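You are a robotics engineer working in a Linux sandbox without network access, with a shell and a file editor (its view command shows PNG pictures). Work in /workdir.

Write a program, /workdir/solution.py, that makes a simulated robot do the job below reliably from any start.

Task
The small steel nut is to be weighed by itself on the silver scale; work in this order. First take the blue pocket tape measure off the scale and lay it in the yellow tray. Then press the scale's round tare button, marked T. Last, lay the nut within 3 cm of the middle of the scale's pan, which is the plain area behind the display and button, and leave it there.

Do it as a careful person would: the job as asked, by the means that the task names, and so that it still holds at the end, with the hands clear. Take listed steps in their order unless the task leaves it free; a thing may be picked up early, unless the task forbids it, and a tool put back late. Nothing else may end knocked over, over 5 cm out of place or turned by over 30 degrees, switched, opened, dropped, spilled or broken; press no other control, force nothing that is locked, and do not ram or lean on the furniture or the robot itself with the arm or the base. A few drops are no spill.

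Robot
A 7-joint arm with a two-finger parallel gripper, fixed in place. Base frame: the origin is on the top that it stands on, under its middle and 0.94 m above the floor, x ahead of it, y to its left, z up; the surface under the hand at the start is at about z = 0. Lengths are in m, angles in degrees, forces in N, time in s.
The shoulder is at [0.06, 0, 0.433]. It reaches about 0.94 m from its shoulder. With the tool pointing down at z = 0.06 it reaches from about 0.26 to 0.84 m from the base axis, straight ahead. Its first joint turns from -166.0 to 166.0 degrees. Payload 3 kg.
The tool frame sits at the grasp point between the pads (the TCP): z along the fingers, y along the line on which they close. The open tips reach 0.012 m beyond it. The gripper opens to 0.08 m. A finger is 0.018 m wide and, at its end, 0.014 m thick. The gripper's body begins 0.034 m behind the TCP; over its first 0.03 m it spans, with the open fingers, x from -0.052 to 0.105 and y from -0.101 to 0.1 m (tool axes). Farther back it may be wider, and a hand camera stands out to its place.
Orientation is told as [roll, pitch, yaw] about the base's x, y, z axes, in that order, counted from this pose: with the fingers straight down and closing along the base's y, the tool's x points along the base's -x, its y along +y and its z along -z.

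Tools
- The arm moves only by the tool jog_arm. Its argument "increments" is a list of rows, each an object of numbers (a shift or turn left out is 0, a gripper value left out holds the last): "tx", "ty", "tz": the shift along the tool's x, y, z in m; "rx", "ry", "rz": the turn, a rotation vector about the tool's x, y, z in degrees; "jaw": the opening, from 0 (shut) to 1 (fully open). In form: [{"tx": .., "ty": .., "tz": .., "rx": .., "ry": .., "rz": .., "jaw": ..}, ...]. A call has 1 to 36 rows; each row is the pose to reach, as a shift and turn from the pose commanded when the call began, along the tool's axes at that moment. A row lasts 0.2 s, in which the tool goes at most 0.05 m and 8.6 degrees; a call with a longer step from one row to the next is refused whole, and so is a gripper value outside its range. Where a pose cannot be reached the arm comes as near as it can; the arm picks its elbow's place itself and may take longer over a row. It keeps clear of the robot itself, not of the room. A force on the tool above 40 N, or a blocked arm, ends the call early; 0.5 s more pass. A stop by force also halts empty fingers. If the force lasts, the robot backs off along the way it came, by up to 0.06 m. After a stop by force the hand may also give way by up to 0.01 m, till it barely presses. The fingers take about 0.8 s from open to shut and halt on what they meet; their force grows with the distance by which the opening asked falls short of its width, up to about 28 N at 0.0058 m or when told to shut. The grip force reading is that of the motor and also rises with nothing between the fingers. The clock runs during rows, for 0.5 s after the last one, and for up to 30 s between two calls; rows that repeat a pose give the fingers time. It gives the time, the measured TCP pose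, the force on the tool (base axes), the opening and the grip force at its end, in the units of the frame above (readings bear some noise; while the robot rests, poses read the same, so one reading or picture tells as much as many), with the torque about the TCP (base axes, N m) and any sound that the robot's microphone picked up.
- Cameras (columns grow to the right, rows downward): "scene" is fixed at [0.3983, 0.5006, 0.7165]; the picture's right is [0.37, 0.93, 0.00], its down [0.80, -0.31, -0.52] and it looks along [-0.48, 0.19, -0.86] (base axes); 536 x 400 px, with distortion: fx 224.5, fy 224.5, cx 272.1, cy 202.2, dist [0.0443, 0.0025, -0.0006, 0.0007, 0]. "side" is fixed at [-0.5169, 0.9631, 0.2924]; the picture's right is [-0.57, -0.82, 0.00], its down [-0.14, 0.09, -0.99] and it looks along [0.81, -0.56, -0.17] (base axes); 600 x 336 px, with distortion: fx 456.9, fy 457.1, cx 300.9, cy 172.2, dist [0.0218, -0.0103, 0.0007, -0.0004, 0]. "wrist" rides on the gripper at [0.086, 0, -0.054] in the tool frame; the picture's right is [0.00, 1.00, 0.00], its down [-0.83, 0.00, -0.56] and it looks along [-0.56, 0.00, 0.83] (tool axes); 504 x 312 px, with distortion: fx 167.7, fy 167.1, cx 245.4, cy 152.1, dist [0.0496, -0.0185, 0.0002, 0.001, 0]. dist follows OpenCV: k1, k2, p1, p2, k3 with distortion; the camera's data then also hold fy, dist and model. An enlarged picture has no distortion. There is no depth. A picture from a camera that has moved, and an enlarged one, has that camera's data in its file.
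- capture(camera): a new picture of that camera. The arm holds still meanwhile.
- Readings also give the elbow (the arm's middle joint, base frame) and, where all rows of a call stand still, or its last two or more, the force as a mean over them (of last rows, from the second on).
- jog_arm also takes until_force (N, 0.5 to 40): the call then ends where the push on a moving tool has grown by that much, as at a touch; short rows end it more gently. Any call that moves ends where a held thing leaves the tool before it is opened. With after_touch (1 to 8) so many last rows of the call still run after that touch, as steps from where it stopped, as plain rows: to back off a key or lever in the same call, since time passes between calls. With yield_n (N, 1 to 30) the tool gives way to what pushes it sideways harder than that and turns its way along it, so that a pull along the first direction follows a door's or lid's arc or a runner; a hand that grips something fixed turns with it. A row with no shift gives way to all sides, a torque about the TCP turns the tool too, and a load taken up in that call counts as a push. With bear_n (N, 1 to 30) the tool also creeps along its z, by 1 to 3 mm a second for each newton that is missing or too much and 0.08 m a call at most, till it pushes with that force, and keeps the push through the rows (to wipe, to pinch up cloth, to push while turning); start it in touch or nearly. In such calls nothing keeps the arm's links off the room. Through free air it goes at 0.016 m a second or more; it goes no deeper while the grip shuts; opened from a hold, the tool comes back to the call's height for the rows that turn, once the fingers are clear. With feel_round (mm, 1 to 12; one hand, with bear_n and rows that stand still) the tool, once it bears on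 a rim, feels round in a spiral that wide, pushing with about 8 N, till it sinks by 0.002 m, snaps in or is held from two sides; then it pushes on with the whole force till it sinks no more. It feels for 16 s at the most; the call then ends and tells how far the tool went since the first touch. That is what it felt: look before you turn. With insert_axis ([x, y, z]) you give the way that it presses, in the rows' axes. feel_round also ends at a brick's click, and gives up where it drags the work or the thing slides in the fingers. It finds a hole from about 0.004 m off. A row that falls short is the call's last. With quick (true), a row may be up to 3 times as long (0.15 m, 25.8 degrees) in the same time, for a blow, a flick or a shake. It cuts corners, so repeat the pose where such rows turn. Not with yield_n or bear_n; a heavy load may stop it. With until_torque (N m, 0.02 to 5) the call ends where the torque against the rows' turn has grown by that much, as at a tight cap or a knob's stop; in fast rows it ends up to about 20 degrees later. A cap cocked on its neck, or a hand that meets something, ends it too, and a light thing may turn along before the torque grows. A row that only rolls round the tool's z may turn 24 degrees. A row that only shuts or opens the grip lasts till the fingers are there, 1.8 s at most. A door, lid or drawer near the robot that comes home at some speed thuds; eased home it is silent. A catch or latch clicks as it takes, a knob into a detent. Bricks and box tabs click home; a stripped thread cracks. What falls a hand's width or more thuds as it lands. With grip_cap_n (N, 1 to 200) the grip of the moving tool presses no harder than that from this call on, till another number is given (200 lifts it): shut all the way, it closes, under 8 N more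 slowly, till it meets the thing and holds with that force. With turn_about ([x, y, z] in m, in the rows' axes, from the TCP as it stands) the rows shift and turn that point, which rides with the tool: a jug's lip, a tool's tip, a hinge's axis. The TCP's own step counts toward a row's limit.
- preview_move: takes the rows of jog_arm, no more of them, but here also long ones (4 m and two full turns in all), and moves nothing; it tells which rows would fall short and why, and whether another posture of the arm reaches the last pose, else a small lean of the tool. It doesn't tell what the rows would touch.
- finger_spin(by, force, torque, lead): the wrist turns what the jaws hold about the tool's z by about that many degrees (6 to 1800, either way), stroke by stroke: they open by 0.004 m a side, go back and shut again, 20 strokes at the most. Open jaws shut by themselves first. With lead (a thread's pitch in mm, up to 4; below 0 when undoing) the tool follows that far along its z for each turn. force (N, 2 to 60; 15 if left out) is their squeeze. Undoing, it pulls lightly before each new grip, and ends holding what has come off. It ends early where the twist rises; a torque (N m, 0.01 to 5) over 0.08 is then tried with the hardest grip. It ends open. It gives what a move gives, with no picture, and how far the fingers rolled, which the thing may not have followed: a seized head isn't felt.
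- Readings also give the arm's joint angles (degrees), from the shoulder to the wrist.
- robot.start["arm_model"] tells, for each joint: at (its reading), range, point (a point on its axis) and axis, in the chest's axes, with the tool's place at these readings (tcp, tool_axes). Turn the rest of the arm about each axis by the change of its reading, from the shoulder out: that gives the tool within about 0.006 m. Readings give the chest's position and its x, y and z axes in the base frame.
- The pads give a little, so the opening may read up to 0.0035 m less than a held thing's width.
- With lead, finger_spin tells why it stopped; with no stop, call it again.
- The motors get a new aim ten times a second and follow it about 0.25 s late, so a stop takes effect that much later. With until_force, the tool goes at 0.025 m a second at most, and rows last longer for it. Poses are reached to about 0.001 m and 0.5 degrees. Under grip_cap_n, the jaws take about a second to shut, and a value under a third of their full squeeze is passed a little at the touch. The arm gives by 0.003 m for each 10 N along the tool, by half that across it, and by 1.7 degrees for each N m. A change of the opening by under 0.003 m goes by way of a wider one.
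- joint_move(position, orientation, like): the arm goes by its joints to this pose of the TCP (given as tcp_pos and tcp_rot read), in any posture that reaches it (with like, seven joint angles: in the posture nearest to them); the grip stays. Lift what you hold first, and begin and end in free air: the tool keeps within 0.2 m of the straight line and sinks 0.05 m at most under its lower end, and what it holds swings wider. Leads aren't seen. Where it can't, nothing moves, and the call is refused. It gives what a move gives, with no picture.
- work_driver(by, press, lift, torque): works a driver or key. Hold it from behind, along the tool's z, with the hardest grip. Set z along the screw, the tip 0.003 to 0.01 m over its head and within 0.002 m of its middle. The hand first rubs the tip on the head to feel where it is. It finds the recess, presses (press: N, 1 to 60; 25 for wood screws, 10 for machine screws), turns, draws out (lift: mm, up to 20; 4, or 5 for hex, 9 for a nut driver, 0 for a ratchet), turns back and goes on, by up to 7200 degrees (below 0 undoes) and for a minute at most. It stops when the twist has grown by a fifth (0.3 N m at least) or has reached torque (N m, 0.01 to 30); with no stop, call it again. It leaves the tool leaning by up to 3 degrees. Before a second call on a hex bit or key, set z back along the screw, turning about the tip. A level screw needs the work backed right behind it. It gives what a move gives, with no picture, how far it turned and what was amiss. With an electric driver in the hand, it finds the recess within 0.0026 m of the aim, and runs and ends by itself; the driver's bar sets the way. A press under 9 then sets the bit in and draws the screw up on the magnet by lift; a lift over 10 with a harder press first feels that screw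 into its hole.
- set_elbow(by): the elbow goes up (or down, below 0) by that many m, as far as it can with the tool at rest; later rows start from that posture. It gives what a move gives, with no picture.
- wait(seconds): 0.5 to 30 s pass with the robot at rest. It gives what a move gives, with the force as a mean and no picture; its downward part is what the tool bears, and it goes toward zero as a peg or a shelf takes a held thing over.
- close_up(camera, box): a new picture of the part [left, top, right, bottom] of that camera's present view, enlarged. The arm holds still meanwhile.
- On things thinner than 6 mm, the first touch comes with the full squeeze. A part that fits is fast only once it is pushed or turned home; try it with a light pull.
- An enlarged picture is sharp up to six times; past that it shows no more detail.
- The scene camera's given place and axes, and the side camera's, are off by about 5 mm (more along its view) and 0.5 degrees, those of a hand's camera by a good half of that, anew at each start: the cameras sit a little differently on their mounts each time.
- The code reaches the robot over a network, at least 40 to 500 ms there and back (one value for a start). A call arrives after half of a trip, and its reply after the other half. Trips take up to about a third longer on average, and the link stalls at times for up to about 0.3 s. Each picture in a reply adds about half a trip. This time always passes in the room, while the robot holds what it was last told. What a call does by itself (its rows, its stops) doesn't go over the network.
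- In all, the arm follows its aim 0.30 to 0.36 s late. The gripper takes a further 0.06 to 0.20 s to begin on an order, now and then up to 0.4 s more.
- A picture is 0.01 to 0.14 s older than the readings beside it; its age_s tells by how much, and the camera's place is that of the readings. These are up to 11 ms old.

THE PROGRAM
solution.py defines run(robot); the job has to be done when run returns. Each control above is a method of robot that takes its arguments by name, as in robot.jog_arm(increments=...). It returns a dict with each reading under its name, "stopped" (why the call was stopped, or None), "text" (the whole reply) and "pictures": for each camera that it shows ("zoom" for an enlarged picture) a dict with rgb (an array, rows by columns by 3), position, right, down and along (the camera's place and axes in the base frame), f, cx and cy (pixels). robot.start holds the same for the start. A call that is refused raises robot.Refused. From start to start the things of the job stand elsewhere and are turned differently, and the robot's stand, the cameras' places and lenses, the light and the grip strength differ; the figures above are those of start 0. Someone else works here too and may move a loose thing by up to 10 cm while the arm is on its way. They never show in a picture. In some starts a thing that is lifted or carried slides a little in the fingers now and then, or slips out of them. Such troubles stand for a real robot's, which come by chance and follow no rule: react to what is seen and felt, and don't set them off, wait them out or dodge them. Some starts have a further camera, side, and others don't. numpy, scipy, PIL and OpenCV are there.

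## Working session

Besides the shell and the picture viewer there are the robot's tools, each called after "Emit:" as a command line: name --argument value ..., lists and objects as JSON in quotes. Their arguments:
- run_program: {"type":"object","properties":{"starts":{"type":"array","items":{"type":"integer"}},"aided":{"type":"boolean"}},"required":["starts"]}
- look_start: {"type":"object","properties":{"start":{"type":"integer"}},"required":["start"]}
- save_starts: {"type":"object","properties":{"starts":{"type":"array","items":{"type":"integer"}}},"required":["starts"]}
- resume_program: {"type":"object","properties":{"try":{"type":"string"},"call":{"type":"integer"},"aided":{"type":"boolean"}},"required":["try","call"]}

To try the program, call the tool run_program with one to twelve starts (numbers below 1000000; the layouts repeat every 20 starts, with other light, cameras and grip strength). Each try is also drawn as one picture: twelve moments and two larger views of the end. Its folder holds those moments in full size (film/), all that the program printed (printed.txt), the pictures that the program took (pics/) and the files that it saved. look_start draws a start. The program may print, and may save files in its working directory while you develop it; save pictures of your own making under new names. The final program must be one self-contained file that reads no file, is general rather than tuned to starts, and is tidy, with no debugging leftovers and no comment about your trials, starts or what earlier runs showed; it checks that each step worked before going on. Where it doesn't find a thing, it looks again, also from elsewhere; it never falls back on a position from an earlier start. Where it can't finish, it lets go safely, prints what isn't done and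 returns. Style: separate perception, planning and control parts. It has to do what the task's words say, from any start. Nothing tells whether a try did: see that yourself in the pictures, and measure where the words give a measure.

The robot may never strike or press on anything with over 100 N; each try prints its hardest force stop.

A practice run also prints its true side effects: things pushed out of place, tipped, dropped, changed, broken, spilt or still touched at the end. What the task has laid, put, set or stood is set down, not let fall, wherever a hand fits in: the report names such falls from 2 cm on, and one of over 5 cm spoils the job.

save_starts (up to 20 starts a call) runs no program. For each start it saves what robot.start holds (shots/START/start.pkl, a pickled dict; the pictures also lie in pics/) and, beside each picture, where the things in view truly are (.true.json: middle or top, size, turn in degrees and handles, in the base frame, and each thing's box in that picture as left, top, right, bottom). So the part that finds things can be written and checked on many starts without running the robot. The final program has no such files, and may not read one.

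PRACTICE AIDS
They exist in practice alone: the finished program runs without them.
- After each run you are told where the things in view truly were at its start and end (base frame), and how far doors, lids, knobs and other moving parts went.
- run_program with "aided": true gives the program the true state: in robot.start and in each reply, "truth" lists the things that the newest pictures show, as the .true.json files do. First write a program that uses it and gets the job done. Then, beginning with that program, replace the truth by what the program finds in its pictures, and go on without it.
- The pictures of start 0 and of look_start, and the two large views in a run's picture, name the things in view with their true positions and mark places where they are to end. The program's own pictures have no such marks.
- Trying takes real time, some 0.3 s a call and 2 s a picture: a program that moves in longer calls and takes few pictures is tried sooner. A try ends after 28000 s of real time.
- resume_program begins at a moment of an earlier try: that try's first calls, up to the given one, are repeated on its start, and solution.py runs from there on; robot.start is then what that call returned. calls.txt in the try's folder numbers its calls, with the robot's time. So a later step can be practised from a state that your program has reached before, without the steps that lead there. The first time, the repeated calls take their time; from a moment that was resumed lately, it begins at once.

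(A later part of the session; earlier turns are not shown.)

View /workdir/dev/v/scene0.png

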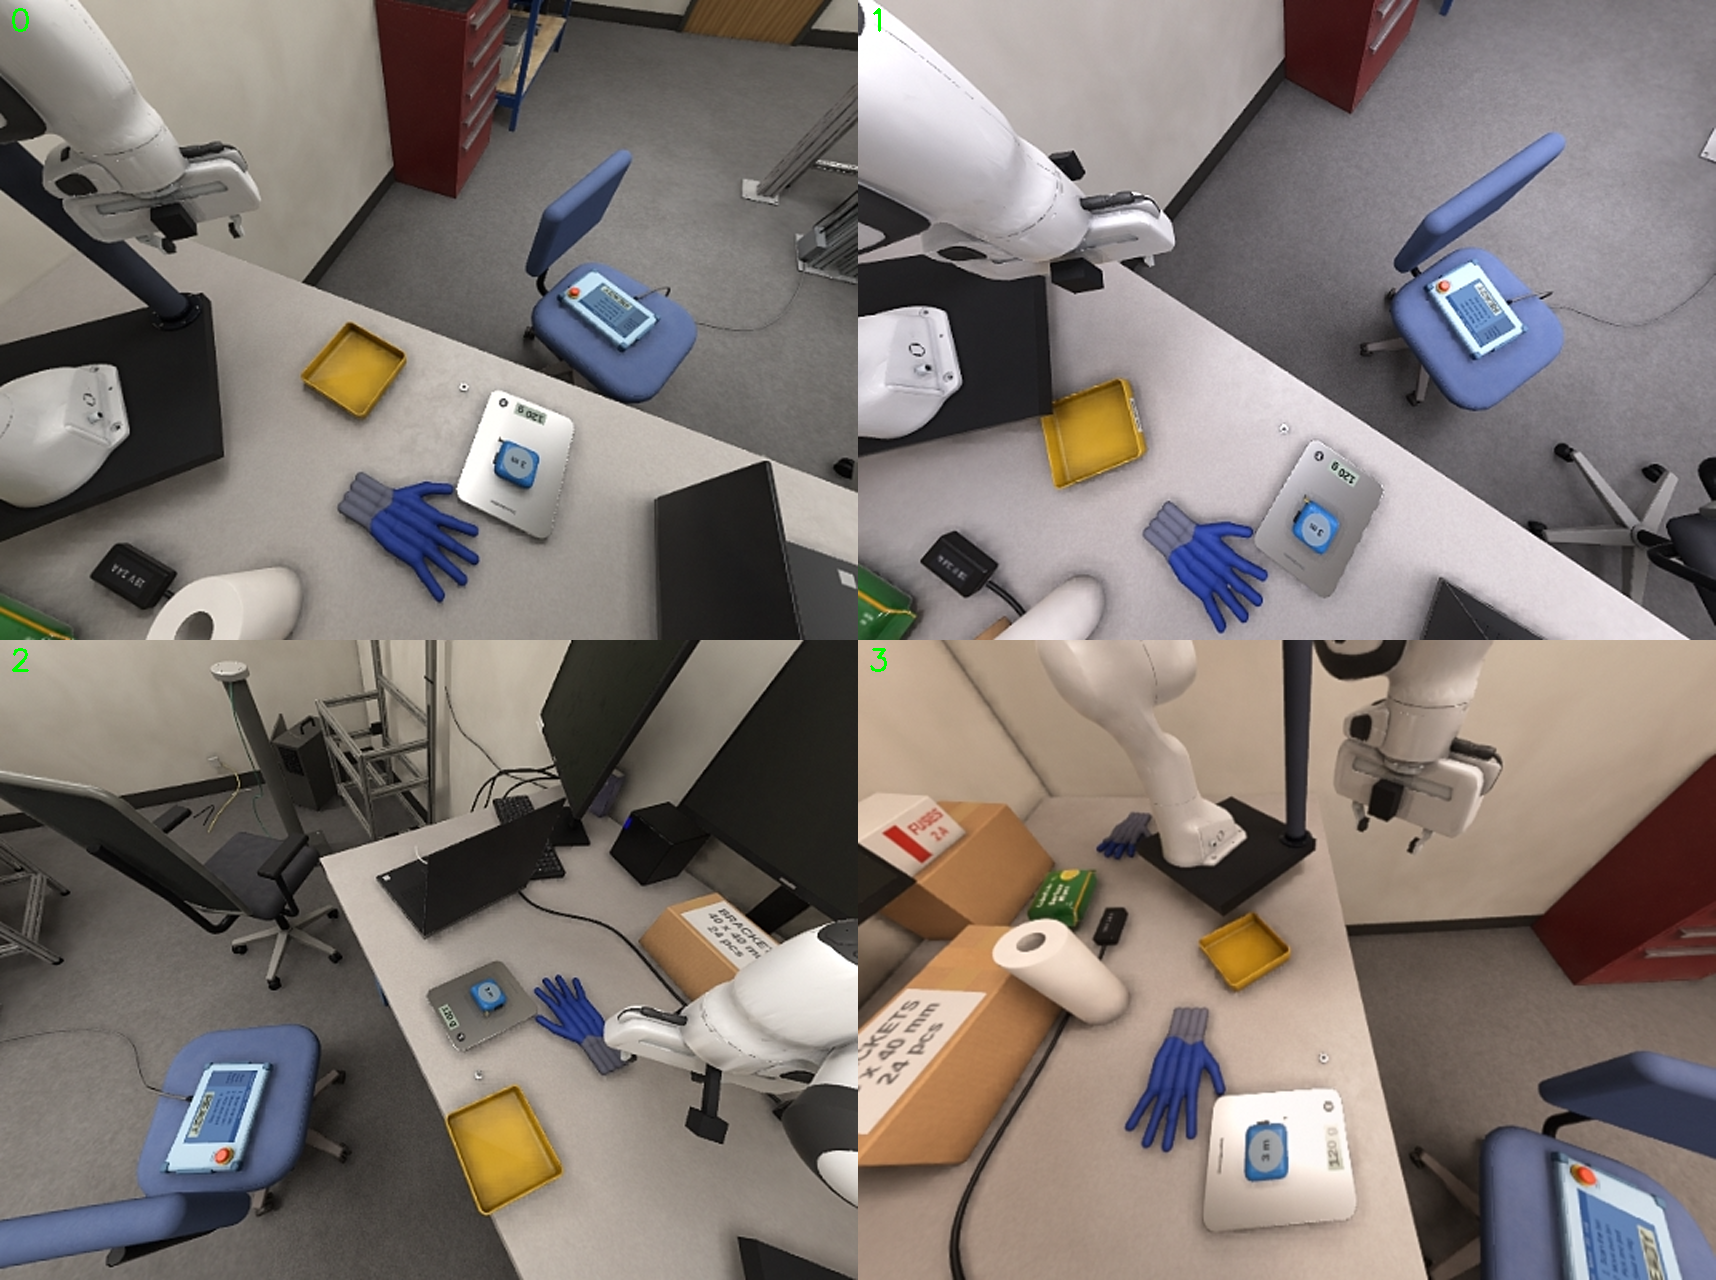

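View /workdir/dev/v/scene1.png

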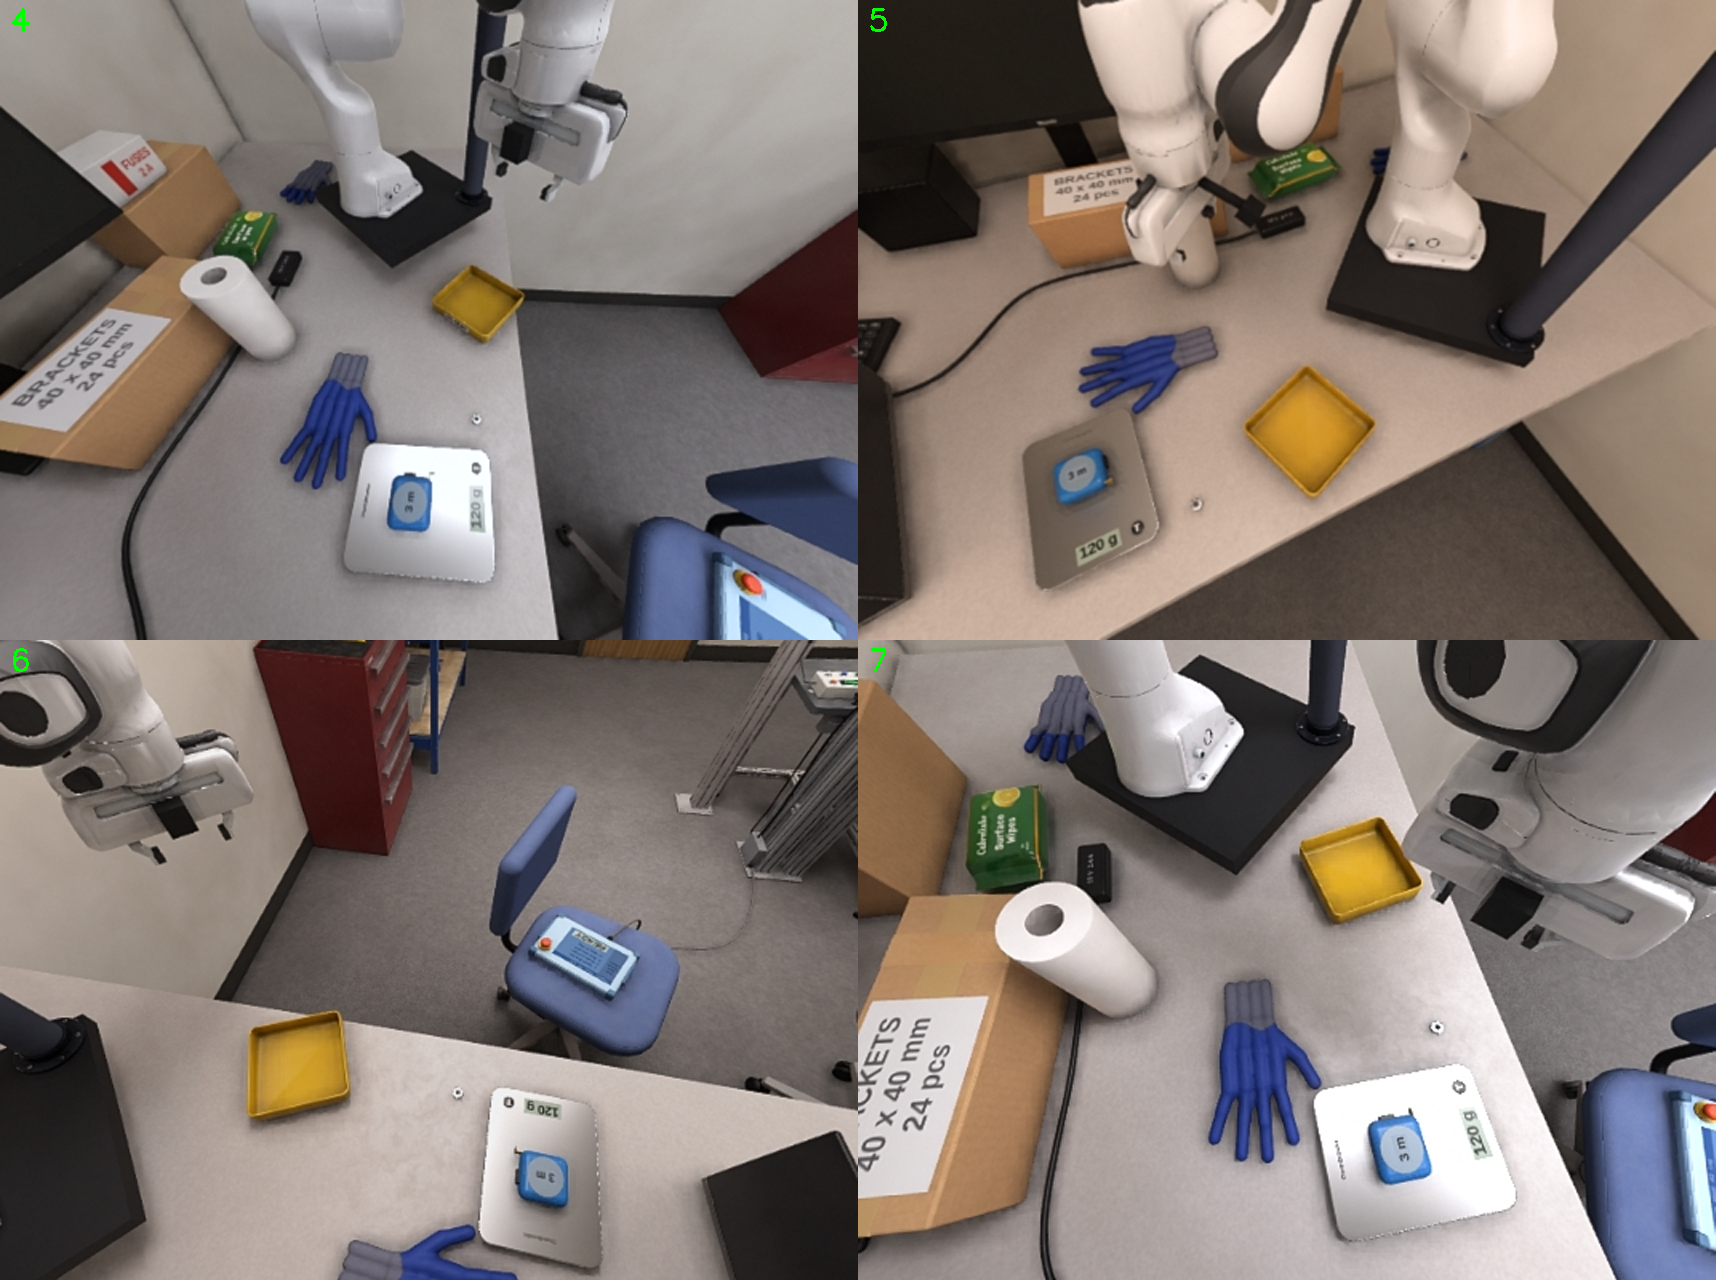

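```bash
cd /workdir; python3 -c "
import pickle, json, cv2, numpy as np
ims=[]
for s in range(8,20):
    d=pickle.load(open(f'shots/{s}/start.pkl','rb'))
    im=d['pictures']['scene']['rgb'][:,:,::-1].copy()
    cv2.putText(im,str(s),(10,30),0,1,(0,255,0),2)
    ims.append(im)
cv2.imwrite(f'dev/v/sceneB.png',np.vstack([np.hstack(ims[i:i+3]) for i in range(0,12,3)]))
ims=[]
for s in [2,5,7,8,11,14,15,19,13]:
    d=pickle.load(open(f'shots/{s}/start.pkl','rb'))
    im=d['pictures']['wrist']['rgb'][:,:,::-1].copy()
    cv2.putText(im,str(s),(10,30),0,1,(0,255,0),2)
    ims.append(im)
cv2.imwrite(f'dev/v/wristB.png',np.vstack([np.hstack(ims[i:i+3]) for i in range(0,9,3)]))
"
```

```text
(no output)
```

View /workdir/dev/v/sceneB.png

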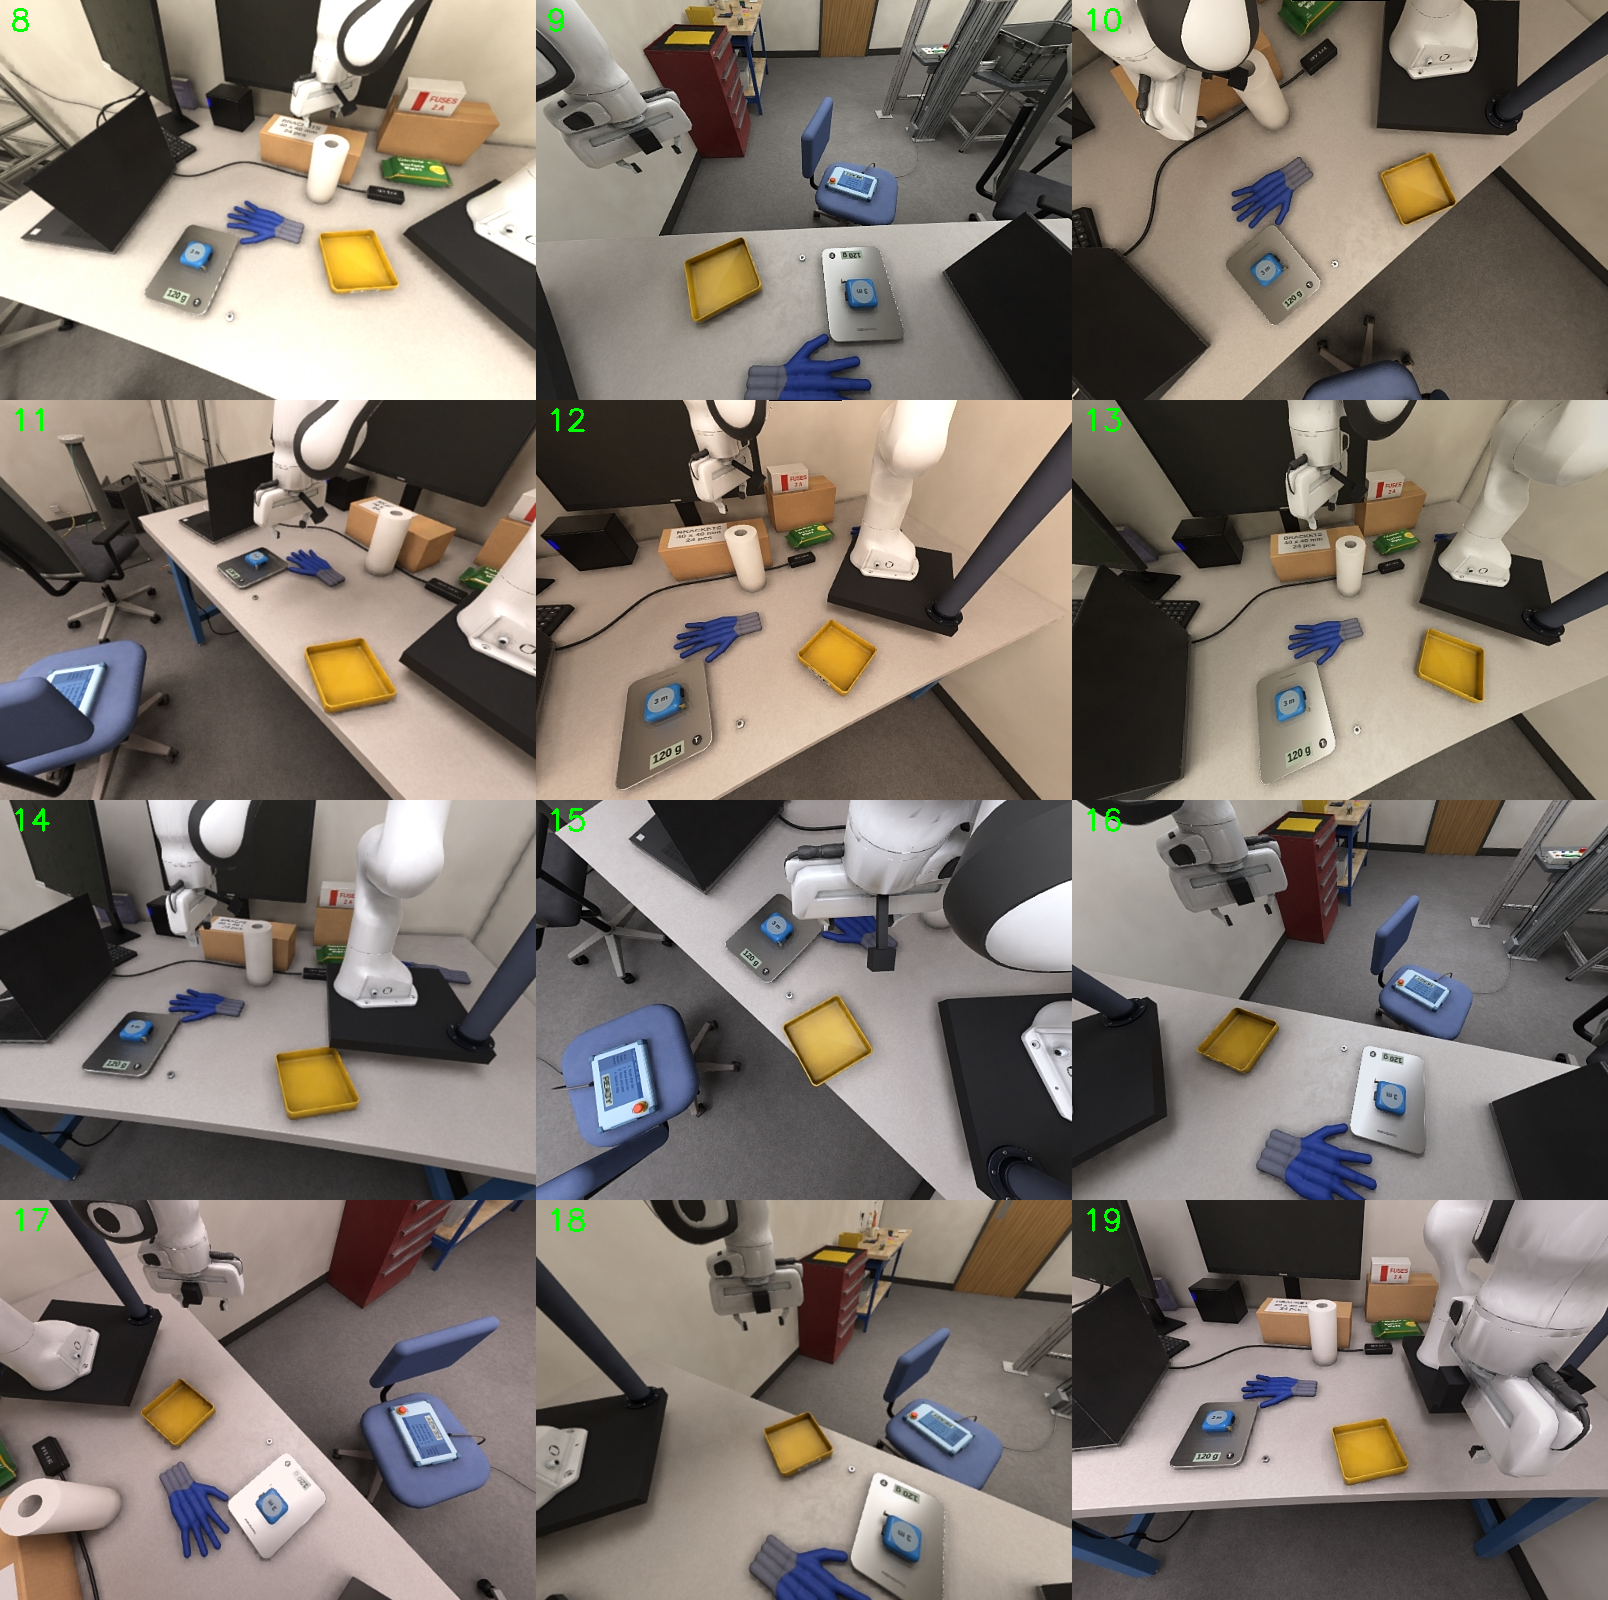

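View /workdir/dev/v/wristB.png

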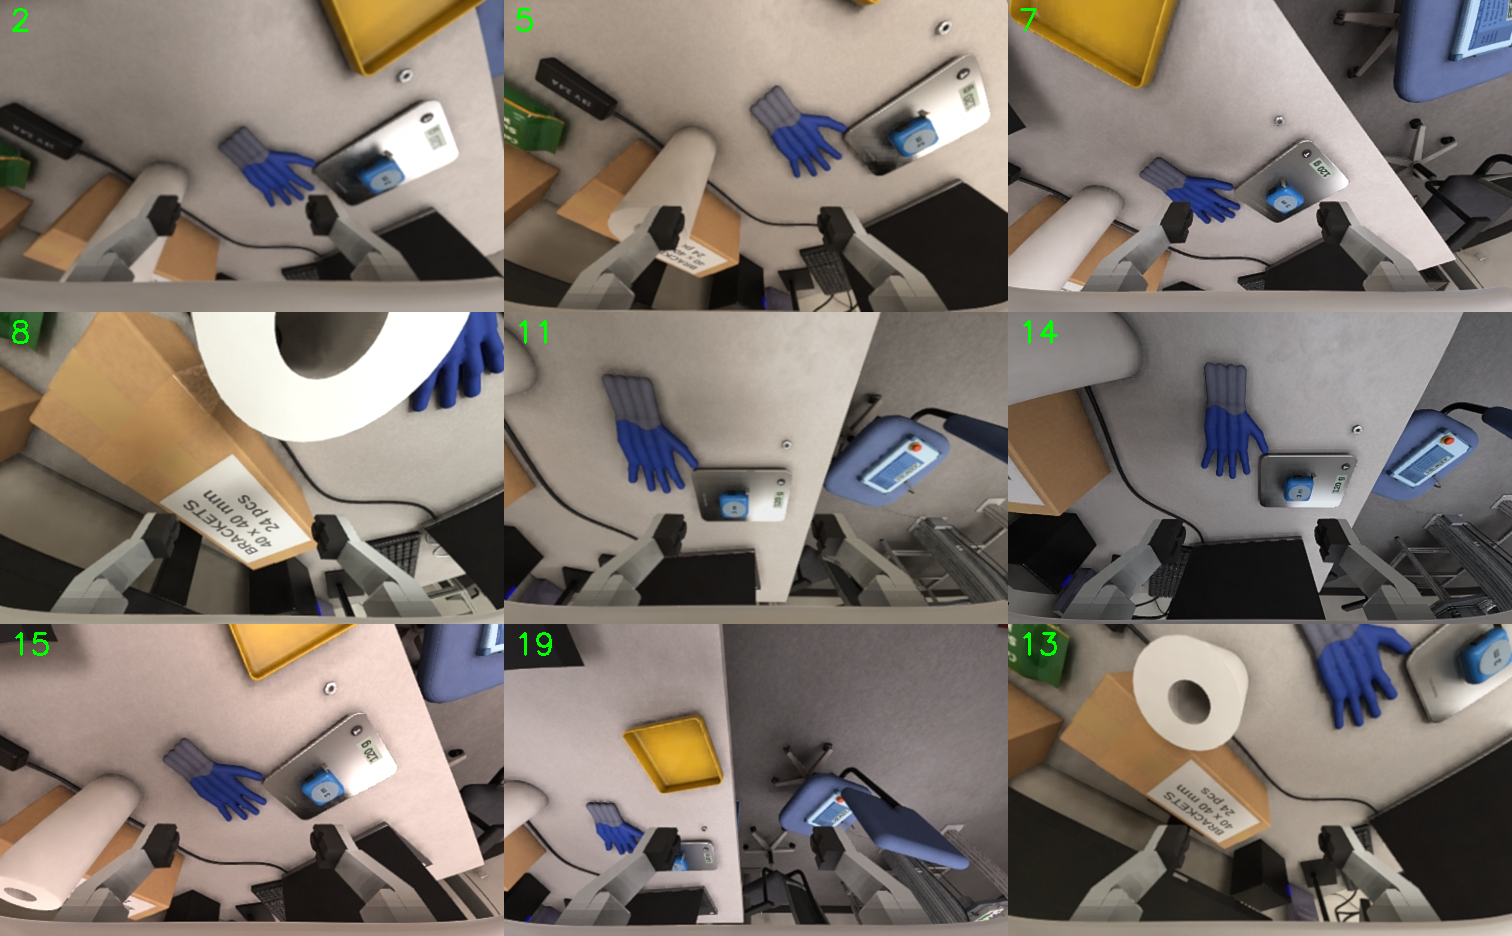

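```bash
cd /workdir; python3 -c "
import pickle, json, cv2, numpy as np
ims=[]
for s in [1,3,7,8,13,14]:
    d=pickle.load(open(f'shots/{s}/start.pkl','rb'))
    im=cv2.resize(d['pictures']['side']['rgb'][:,:,::-1],None,fx=1.3,fy=1.3,interpolation=cv2.INTER_CUBIC)
    cv2.putText(im,str(s),(10,30),0,1,(0,255,0),2)
    ims.append(im)
cv2.imwrite(f'dev/v/sideB.png',np.vstack([np.hstack(ims[i:i+2]) for i in range(0,6,2)]))
for s in range(20):
    d=pickle.load(open(f'shots/{s}/start.pkl','rb'))
    print(s,d['joint angles'],d['elbow'],d['chest position'])
"
```

```text
0 [52.3, -50.9, 65.1, 157.0, 52.2, 63.1, 75.7] [-0.1361, -0.1327, 0.6603] [-0.0001, 0.0002, 0.4331]
1 [58.1, -6.0, 39.9, 144.0, 5.9, 40.8, 93.4] [0.0312, 0.0509, 0.7537] [-0.0001, 0.0001, 0.433]
2 [57.6, 5.9, -0.1, 147.1, 0.0, 27.0, 57.5] [0.1195, 0.0975, 0.7375] [0.0, -0.0002, 0.433]
3 [99.7, 0.9, -0.5, 138.1, 0.1, 40.9, 99.0] [0.0431, 0.0869, 0.7475] [-0.0001, -0.0, 0.4329]
4 [46.3, -17.8, 53.8, 150.2, 21.4, 42.5, 82.6] [-0.0242, 0.01, 0.7489] [0.0, 0.0001, 0.4329]
5 [45.7, -9.8, 2.0, 155.8, 0.6, 34.0, 47.1] [0.079, 0.0206, 0.758] [-0.0, -0.0002, 0.433]
6 [127.5, 7.3, -10.9, 125.5, 1.9, 47.4, 115.4] [-0.0013, 0.1055, 0.7345] [-0.0001, 0.0001, 0.433]
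7 [83.4, 16.9, -0.5, 128.7, 0.3, 34.4, 82.6] [0.0779, 0.1688, 0.709] [-0.0001, 0.0001, 0.4328]
8 [27.7, 12.1, 1.4, 136.3, -0.6, 31.7, 29.5] [0.1895, 0.0697, 0.7252] [-0.0001, -0.0, 0.4331]
9 [131.6, 20.9, -24.0, 122.7, 13.4, 38.8, 98.5] [-0.0394, 0.1576, 0.7016] [0.0001, -0.0, 0.4329]
10 [32.1, 7.5, 0.0, 135.5, 0.0, 37.0, 32.1] [0.1668, 0.0639, 0.7336] [0.0001, -0.0001, 0.433]
11 [25.5, 10.3, 1.0, 136.4, -0.3, 33.3, 26.8] [0.1866, 0.06, 0.7282] [-0.0, 0.0, 0.433]
12 [17.0, -6.8, 2.8, 150.1, 0.6, 36.7, 19.3] [0.1029, 0.0166, 0.7527] [-0.0001, 0.0002, 0.433]
13 [31.8, -2.1, 1.2, 138.9, 0.1, 43.2, 33.0] [0.1195, 0.0398, 0.7545] [-0.0, 0.0, 0.4329]
14 [8.6, -6.6, 2.6, 150.6, 0.5, 36.0, 10.8] [0.1048, 0.0072, 0.757] [0.0001, -0.0001, 0.4332]
15 [65.5, 3.3, 0.6, 145.6, -0.1, 31.1, 66.1] [0.1034, 0.0891, 0.7433] [-0.0, 0.0002, 0.4331]
16 [127.2, 12.2, -23.0, 123.2, 6.7, 45.8, 99.9] [-0.0013, 0.1312, 0.7272] [-0.0001, 0.0, 0.4329]
17 [86.1, -1.1, 17.8, 144.9, 0.6, 36.1, 103.4] [0.0407, 0.0761, 0.7506] [-0.0001, -0.0, 0.4331]
18 [125.8, 13.7, -19.4, 121.0, 6.3, 46.2, 102.5] [-0.006, 0.1379, 0.72] [-0.0002, 0.0, 0.4328]
19 [68.8, -1.1, 0.5, 141.2, 0.0, 39.9, 69.3] [0.0897, 0.073, 0.7511] [-0.0, 0.0001, 0.4329]
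```

View /workdir/dev/v/sideB.png

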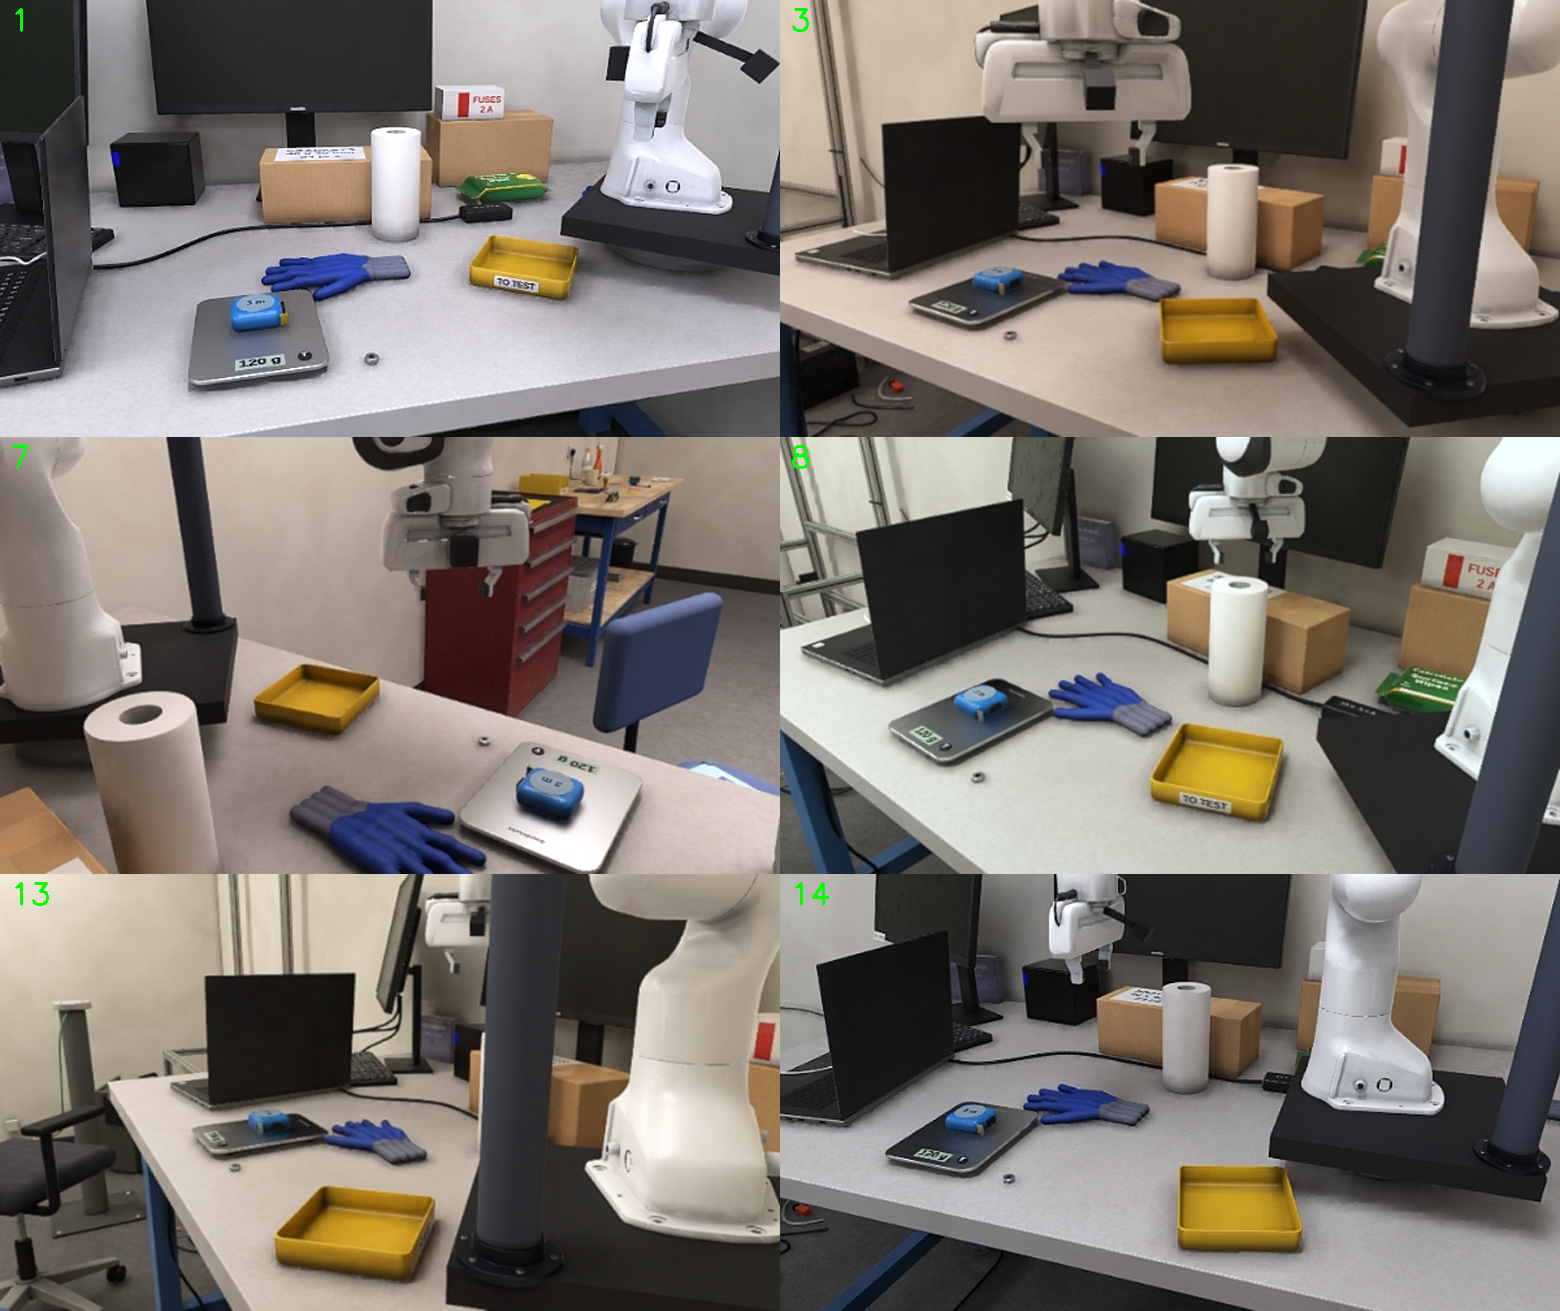

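```bash
cd /workdir; cat > dev/cam.py <<'EOF'
import numpy as np, cv2, pickle, json
class View:
    def __init__(s, p):
        s.rgb=np.asarray(p['rgb']); s.pos=np.array(p['position'],float)
        s.R=np.array([p['right'],p['down'],p['along']],float)
        s.f=np.array([p['f'],p.get('fy',p['f'])],float); s.c=np.array([p['cx'],p['cy']],float)
        d=p.get('dist'); s.dist=np.zeros(5) if d is None else np.array(d,float)
    def project(s,P):
        q=(np.asarray(P,float)-s.pos)@s.R.T
        z=np.maximum(q[...,2],1e-6); x=q[...,0]/z; y=q[...,1]/z
        k1,k2,p1,p2,k3=s.dist; r2=x*x+y*y; r2c=np.minimum(r2,4)
        g=1+k1*r2c+k2*r2c**2+k3*r2c**3
        return np.stack([x*g+2*p1*x*y+p2*(r2+2*x*x), y*g+p1*(r2+2*y*y)+2*p2*x*y],-1)*s.f+s.c
    def on_plane(s,uv,z):
        uv=np.asarray(uv,float); K=np.array([[s.f[0],0,s.c[0]],[0,s.f[1],s.c[1]],[0,0,1]])
        n=cv2.undistortPointsIter(uv.reshape(-1,1,2),K,s.dist,None,None,(3,30,1e-9)).reshape(-1,2)
        d=np.c_[n,np.ones(len(n))]@s.R
        return (s.pos+d*((z-s.pos[2])/d[:,2:3])).reshape(uv.shape[:-1]+(3,))
    def ortho(s,c,half,z,res,yaw=0):
        n=int(2*half/res); a=(np.arange(n)-(n-1)/2)*res
        U,V=np.meshgrid(a,-a); cs,sn=np.cos(yaw),np.sin(yaw)
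        P=np.stack([c[0]+U*cs-V*sn,c[1]+U*sn+V*cs,np.full_like(U,z)],-1)
        uv=s.project(P).astype(np.float32)
        return cv2.remap(s.rgb,uv[...,0],uv[...,1],cv2.INTER_CUBIC)
def load(s): return pickle.load(open(f'/workdir/shots/{s}/start.pkl','rb'))
def truth(s):
    T={}
    import glob
    for f in glob.glob(f'/workdir/shots/{s}/pics/*.true.json'):
        for t in json.load(open(f))['things']: T[t['name']]=t
    return T
EOF
cd dev; python3 -c "
from cam import *
ims=[]
for s,c in [(0,'wrist'),(5,'scene'),(10,'scene'),(14,'scene'),(7,'scene'),(4,'scene')]:
    v=View(load(s)['pictures'][c]); im=v.ortho((0,0),0.5,0.1,0.002)[:,:,::-1].copy()
    im=cv2.convertScaleAbs(im,alpha=1.3)
    for k in range(0,500,50):
        cv2.line(im,(k,0),(k,500),(0,255,0) if k!=250 else (0,0,255),1); cv2.line(im,(0,k),(500,k),(0,255,0) if k!=250 else (0,0,255),1)
    ims.append(im)
cv2.imwrite('v/plate.png',np.vstack([np.hstack(ims[:3]),np.hstack(ims[3:])]))
"
```

```text
(no output)
```

View /workdir/dev/v/plate.png

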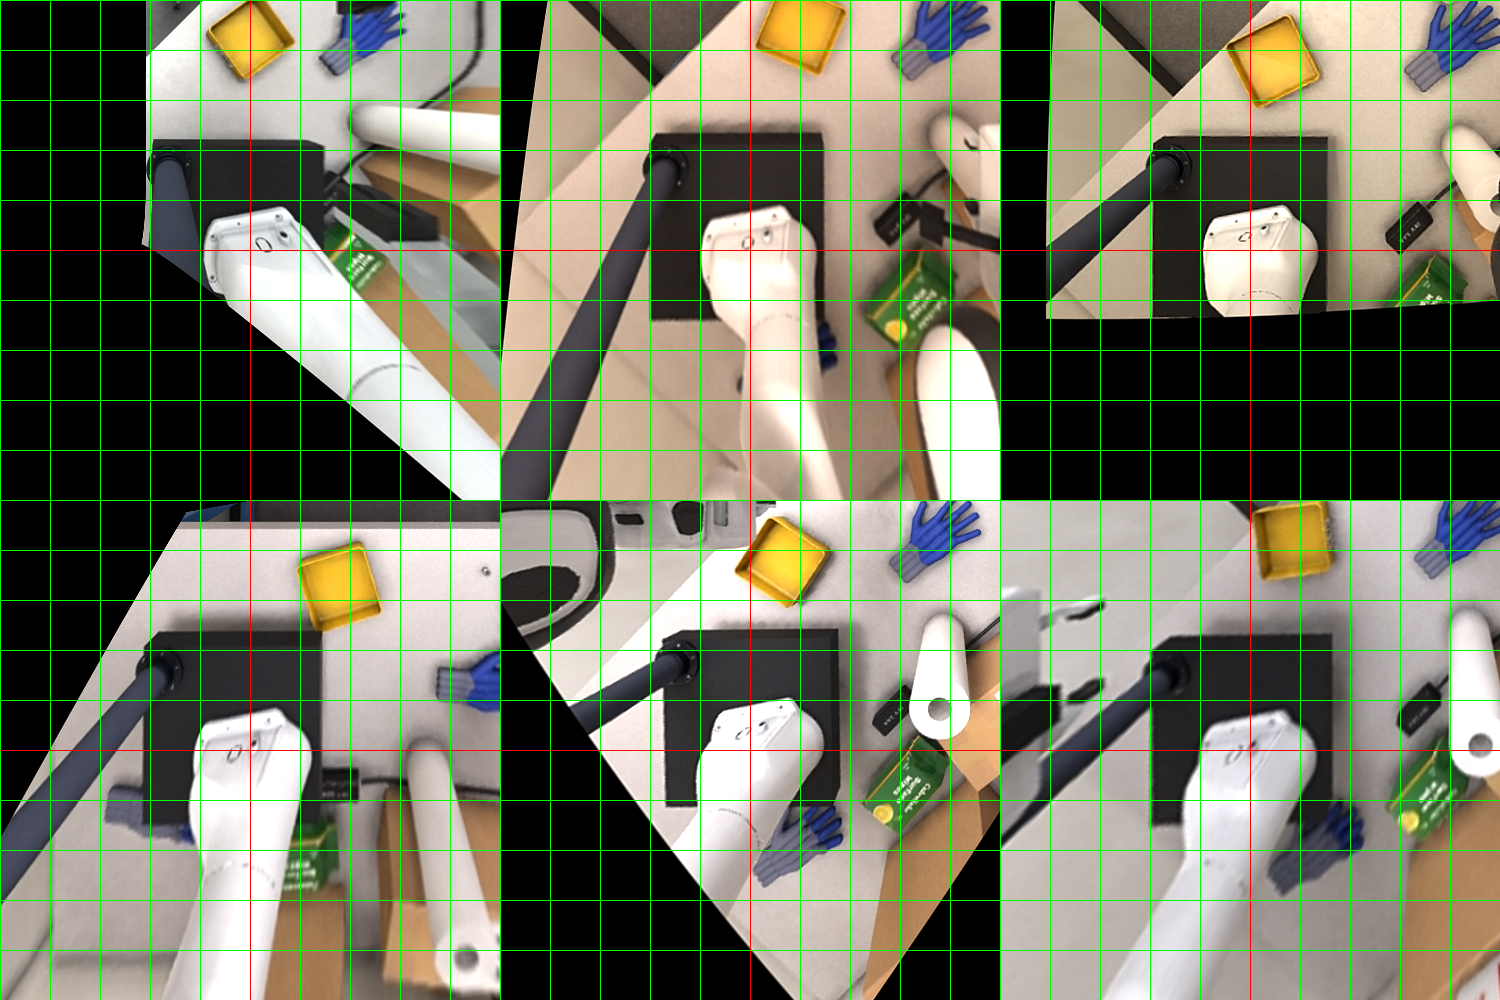

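```bash
cd /workdir; cat > solution.py <<'EOF'
import numpy as np, cv2, pickle
from scipy.spatial.transform import Rotation as Rot
R0=np.diag([-1.,1,-1])
def ori(yaw,lean=0): return Rot.from_euler('z',yaw,degrees=True).as_matrix()@Rot.from_euler('y',-lean,degrees=True).as_matrix()@R0
class Arm:
    def __init__(s,robot): s.r=robot; s.take(robot.start); s.T={}; s.upd(robot.start); s.log=[]
    def upd(s,r):
        for t in r.get('truth',[]) or []: s.T[t['name']]=t
    def take(s,r):
        s.last=r; s.p=np.array(r['tcp_pos']); s.R=Rot.from_euler('xyz',r['tcp_rot'],degrees=True).as_matrix()@R0
    def rows(s,p,R,step=0.04,turn=8):
        d=s.R.T@(np.array(p)-s.p); w=Rot.from_matrix(s.R.T@R).as_rotvec(degrees=True)
        n=int(max(1,np.ceil(np.linalg.norm(d)/step),np.ceil(np.linalg.norm(w)/turn)))
        return [dict(zip(['tx','ty','tz','rx','ry','rz'],map(float,np.r_[d,w]*k/n))) for k in range(1,n+1)]
    def go(s,p,R=None,step=0.04,**kw):
        R=s.R if R is None else R
        rows=s.rows(p,R,step)
        r=s.r.jog_arm(increments=rows,**kw); s.take(r)
        print('GO',np.round(p,4),kw,'->',r['text'].replace('\n',' | '), list(r.get('pictures',{})))
        return r
    def jaw(s,j,**kw):
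        r=s.r.jog_arm(increments=[{'jaw':j}],**kw); s.take(r); print('JAW',j,r['text'].replace('\n',' | '))
    def pic(s,cam,name,box=None):
        r=s.r.capture(camera=cam) if box is None else s.r.close_up(camera=cam,box=[int(b) for b in box])
        s.upd(r); p=list(r['pictures'].values())[0]
        print('PIC',name,{k:(v if k!='rgb' else v.shape) for k,v in p.items()}, [k for k in r if k!='pictures'], r['text'])
        s.log.append((name,p,s.p,s.R,dict(s.T)))
        return p
def px(p,P):
    q=np.array([p['right'],p['down'],p['along']])@(np.array(P)-p['position']); return q[:2]/q[2]*p['f']+[p['cx'],p['cy']]
def box(p,P,k):
    h,w=p['rgb'].shape[:2]; u=px(p,P); a,b=w/k/2,h/k/2
    u=np.clip(u,[a,b],[w-a,h-b]); return [u[0]-a,u[1]-b,u[0]+a,u[1]+b]
def run(robot):
    a=Arm(robot); T=a.T
    tape=np.array(T['pocket tape measure']['centre']); yaw=(T['pocket tape measure']['yaw']+180+180)%360-180
    u=np.array([np.cos(np.radians(yaw)),np.sin(np.radians(yaw)),0])
    sp=robot.start['pictures']['scene']
    a.pic('scene','scene_scale',box(sp,tape,4))
    a.go([*a.p[:2],0.33])
    a.go([*(tape-0.05*u)[:2],0.30],ori(yaw))
    p=a.pic('wrist','over'); a.pic('wrist','over_z',box(p,tape,2.2))
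    a.go([*tape[:2],0.12],ori(yaw))
    p=a.pic('wrist','tape'); a.pic('wrist','tape_z',box(p,tape+[0,0,.015],2.5))
    a.pic('wrist','fingers',[140,170,350,260])
    tape=np.array(T['pocket tape measure']['centre'])
    a.go([*tape[:2],0.07],ori(yaw))
    a.go([*tape[:2],0.036],ori(yaw),until_force=6)
    a.pic('wrist','pregrasp')
    a.jaw(0)
    a.go([*tape[:2],0.075],ori(yaw),step=0.02)
    a.pic('wrist','held')
    tray=np.array(T['yellow to test tray']['top'])
    a.go([*tray[:2],0.075],ori(yaw),step=0.03)
    a.pic('wrist','overtray')
    a.go([*tray[:2],0.012],ori(yaw),until_force=4)
    a.jaw(1)
    a.go([*tray[:2],0.12],ori(yaw))
    a.pic('wrist','intray')
    b=np.array(T['parts scale tare button']['centre'])
    a.go([*b[:2],0.10],ori(yaw))
    p=a.pic('wrist','button'); a.pic('wrist','button_z',box(p,b,3))
    a.jaw(0)
    a.pic('wrist','shut')
    a.go([*b[:2],0.042],ori(yaw))
    a.go([*b[:2],0.027],ori(yaw),until_force=5)
    a.pic('wrist','pressed')
    a.go([*b[:2],0.10],ori(yaw))
    a.jaw(0.6)
    a.pic('wrist','after')
    n=np.array(T['nut']['centre'])
    a.go([*n[:2],0.08],ori(yaw))
    p=a.pic('wrist','nut'); a.pic('wrist','nut_z',box(p,n,5))
    n=np.array(T['nut']['centre'])
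    a.go([*n[:2],0.025],ori(yaw))
    a.go([*n[:2],0.008],ori(yaw),until_force=3)
    a.go(a.p+[0,0,0.0015],ori(yaw))
    a.jaw(0)
    a.go([*n[:2],0.05],ori(yaw),step=0.02)
    a.pic('wrist','nutheld')
    c=np.array(T['parts scale pan']['top'])
    a.go([*c[:2],0.05],ori(yaw),step=0.03)
    a.go([*c[:2],0.026],ori(yaw),until_force=2)
    a.jaw(0.5)
    a.go([*c[:2],0.15],ori(yaw))
    p=a.pic('wrist','end'); a.pic('wrist','end_z',box(p,c,2))
    pickle.dump(a.log,open('log.pkl','wb'))
EOF
```

```text
(no output)
```

Emit:
run_program --starts '[0]' --aided true

```text
start 0: the program ran to its end; ended at 46 s after 47 calls; force stops 0; side effects: none; picture: runs/002_start0/film.png
truly, at the start (base frame, m): pocket tape measure middle [0.335, 0.679, 0.034], turned -135.0 degrees; yellow to test tray top [0.044, 0.46, 0.002], turned -53.0 degrees; parts scale tare button middle [0.225, 0.715, 0.019], slid to -0.0 (shut 0.0, open 0.002); nut middle [0.163, 0.658, 0.004], turned -135.0 degrees; parts scale pan top [0.338, 0.68, 0.018], turned -135.0 degrees; yellow tray middle [0.044, 0.46, 0.018], turned -53.0 degrees
truly, at the end (base frame, m): pocket tape measure middle [0.335, 0.679, 0.034], turned -135.0 degrees; yellow to test tray top [0.044, 0.46, 0.002], turned -53.0 degrees; parts scale tare button middle [0.225, 0.715, 0.019], slid to -0.0 (shut 0.0, open 0.002); nut middle [0.163, 0.658, 0.004], turned -135.0 degrees; parts scale pan top [0.338, 0.68, 0.018], turned -135.0 degrees; yellow tray middle [0.044, 0.46, 0.018], turned -53.0 degrees
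truly, parts that move: parts scale tare button slides from 0 (shut) to 2 (open) mm: -0 at the start, -0 to -0 on the way, -0 at the end
s: 41.9 | tcp_pos: [-0.0415, 0.3624, 0.3281] | tcp_rot: [0.0, -0.3, 45.2] | contact_force: [0.5, 0.2, -0.7] | torque: [-0.02, -0.02, -0.02] | finger_gap: 0.0 | gripper_force: 20.5 | joint angles: [27.7, -78.4, 73.1, 150.9, 69.6, 87.6, 10.3] | elbow: [-0.2446, -0.0731, 0.5194] | out of reach, approached as far as the arm can: row 1 (row 1: the arm would meet the robot's body; short by 0.038 m and 0.0 degrees) | joints allow a turn about the tool's z of: [110.0, 0.0] | chest position: [-0.0001, 0.0002, 0.4331] | chest axes: [[1.0, 0.0, 0.0], [0.0, 1.0, 0.0], [0.0, 0.0, 1.0]] []
JAW 0.5 time_s: 43.5 | tcp_pos: [-0.0415, 0.3624, 0.3281] | tcp_rot: [0.0, -0.3, 45.2] | contact_force: [0.3, -0.6, 0.2] | mean force: [-0.16, 0.03, -0.12] | torque: [-0.02, -0.03, -0.03] | finger_gap: 0.04 | gripper_force: 0.1 | joint angles: [27.7, -78.4, 73.1, 150.9, 69.6, 87.6, 10.3] | elbow: [-0.2446, -0.0731, 0.5194] | joints allow a turn about the tool's z of: [110.0, 0.0] | chest position: [-0.0001, 0.0002, 0.4331] | chest axes: [[1.0, 0.0, 0.0], [0.0, 1.0, 0.0], [0.0, 0.0, 1.0]]
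GO [0.338 0.68  0.15 ] {} -> time_s: 44.6 | tcp_pos: [-0.0415, 0.3624, 0.3281] | tcp_rot: [0.0, -0.3, 45.2] | contact_force: [0.2, -0.4, 0.2] | torque: [0.01, -0.01, 0.01] | finger_gap: 0.04 | gripper_force: 0.1 | joint angles: [27.7, -78.4, 73.1, 150.9, 69.6, 87.6, 10.3] | elbow: [-0.2446, -0.0731, 0.5194] | out of reach, approached as far as the arm can: row 1 (row 1: the arm would meet the robot's body; short by 0.038 m and 0.0 degrees) | joints allow a turn about the tool's z of: [110.0, 0.0] | chest position: [-0.0001, 0.0002, 0.4331] | chest axes: [[1.0, 0.0, 0.0], [0.0, 1.0, 0.0], [0.0, 0.0, 1.0]] []
PIC end {'position': array([-0.1009,  0.2998,  0.3819]), 'right': array([-7.099e-01,  7.043e-01, -1.000e-04]), 'down': array([0.5803, 0.585 , 0.5666]), 'along': array([ 0.3991,  0.4021, -0.824 ]), 'f': 167.7, 'cx': 245.4, 'cy': 152.1, 'fy': 167.1, 'dist': array([ 0.0496, -0.0185,  0.0002,  0.001 ,  0.    ]), 'model': 'radial', 'age_s': 0.035, 'rgb': (312, 504, 3)} ['stopped', 'text', 'taken', 'truth'] taken
PIC end_z {'position': array([-0.1009,  0.2998,  0.3819]), 'right': array([-7.099e-01,  7.043e-01, -1.000e-04]), 'down': array([0.5803, 0.585 , 0.5666]), 'along': array([ 0.3991,  0.4021, -0.824 ]), 'f': 342.7, 'cx': 276.5, 'cy': 12.8, 'age_s': 0.032, 'rgb': (313, 504, 3)} ['stopped', 'text', '2.04 times; it has an f, cx and cy of its own', 'truth'] 2.04 times; it has an f, cx and cy of its own
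```

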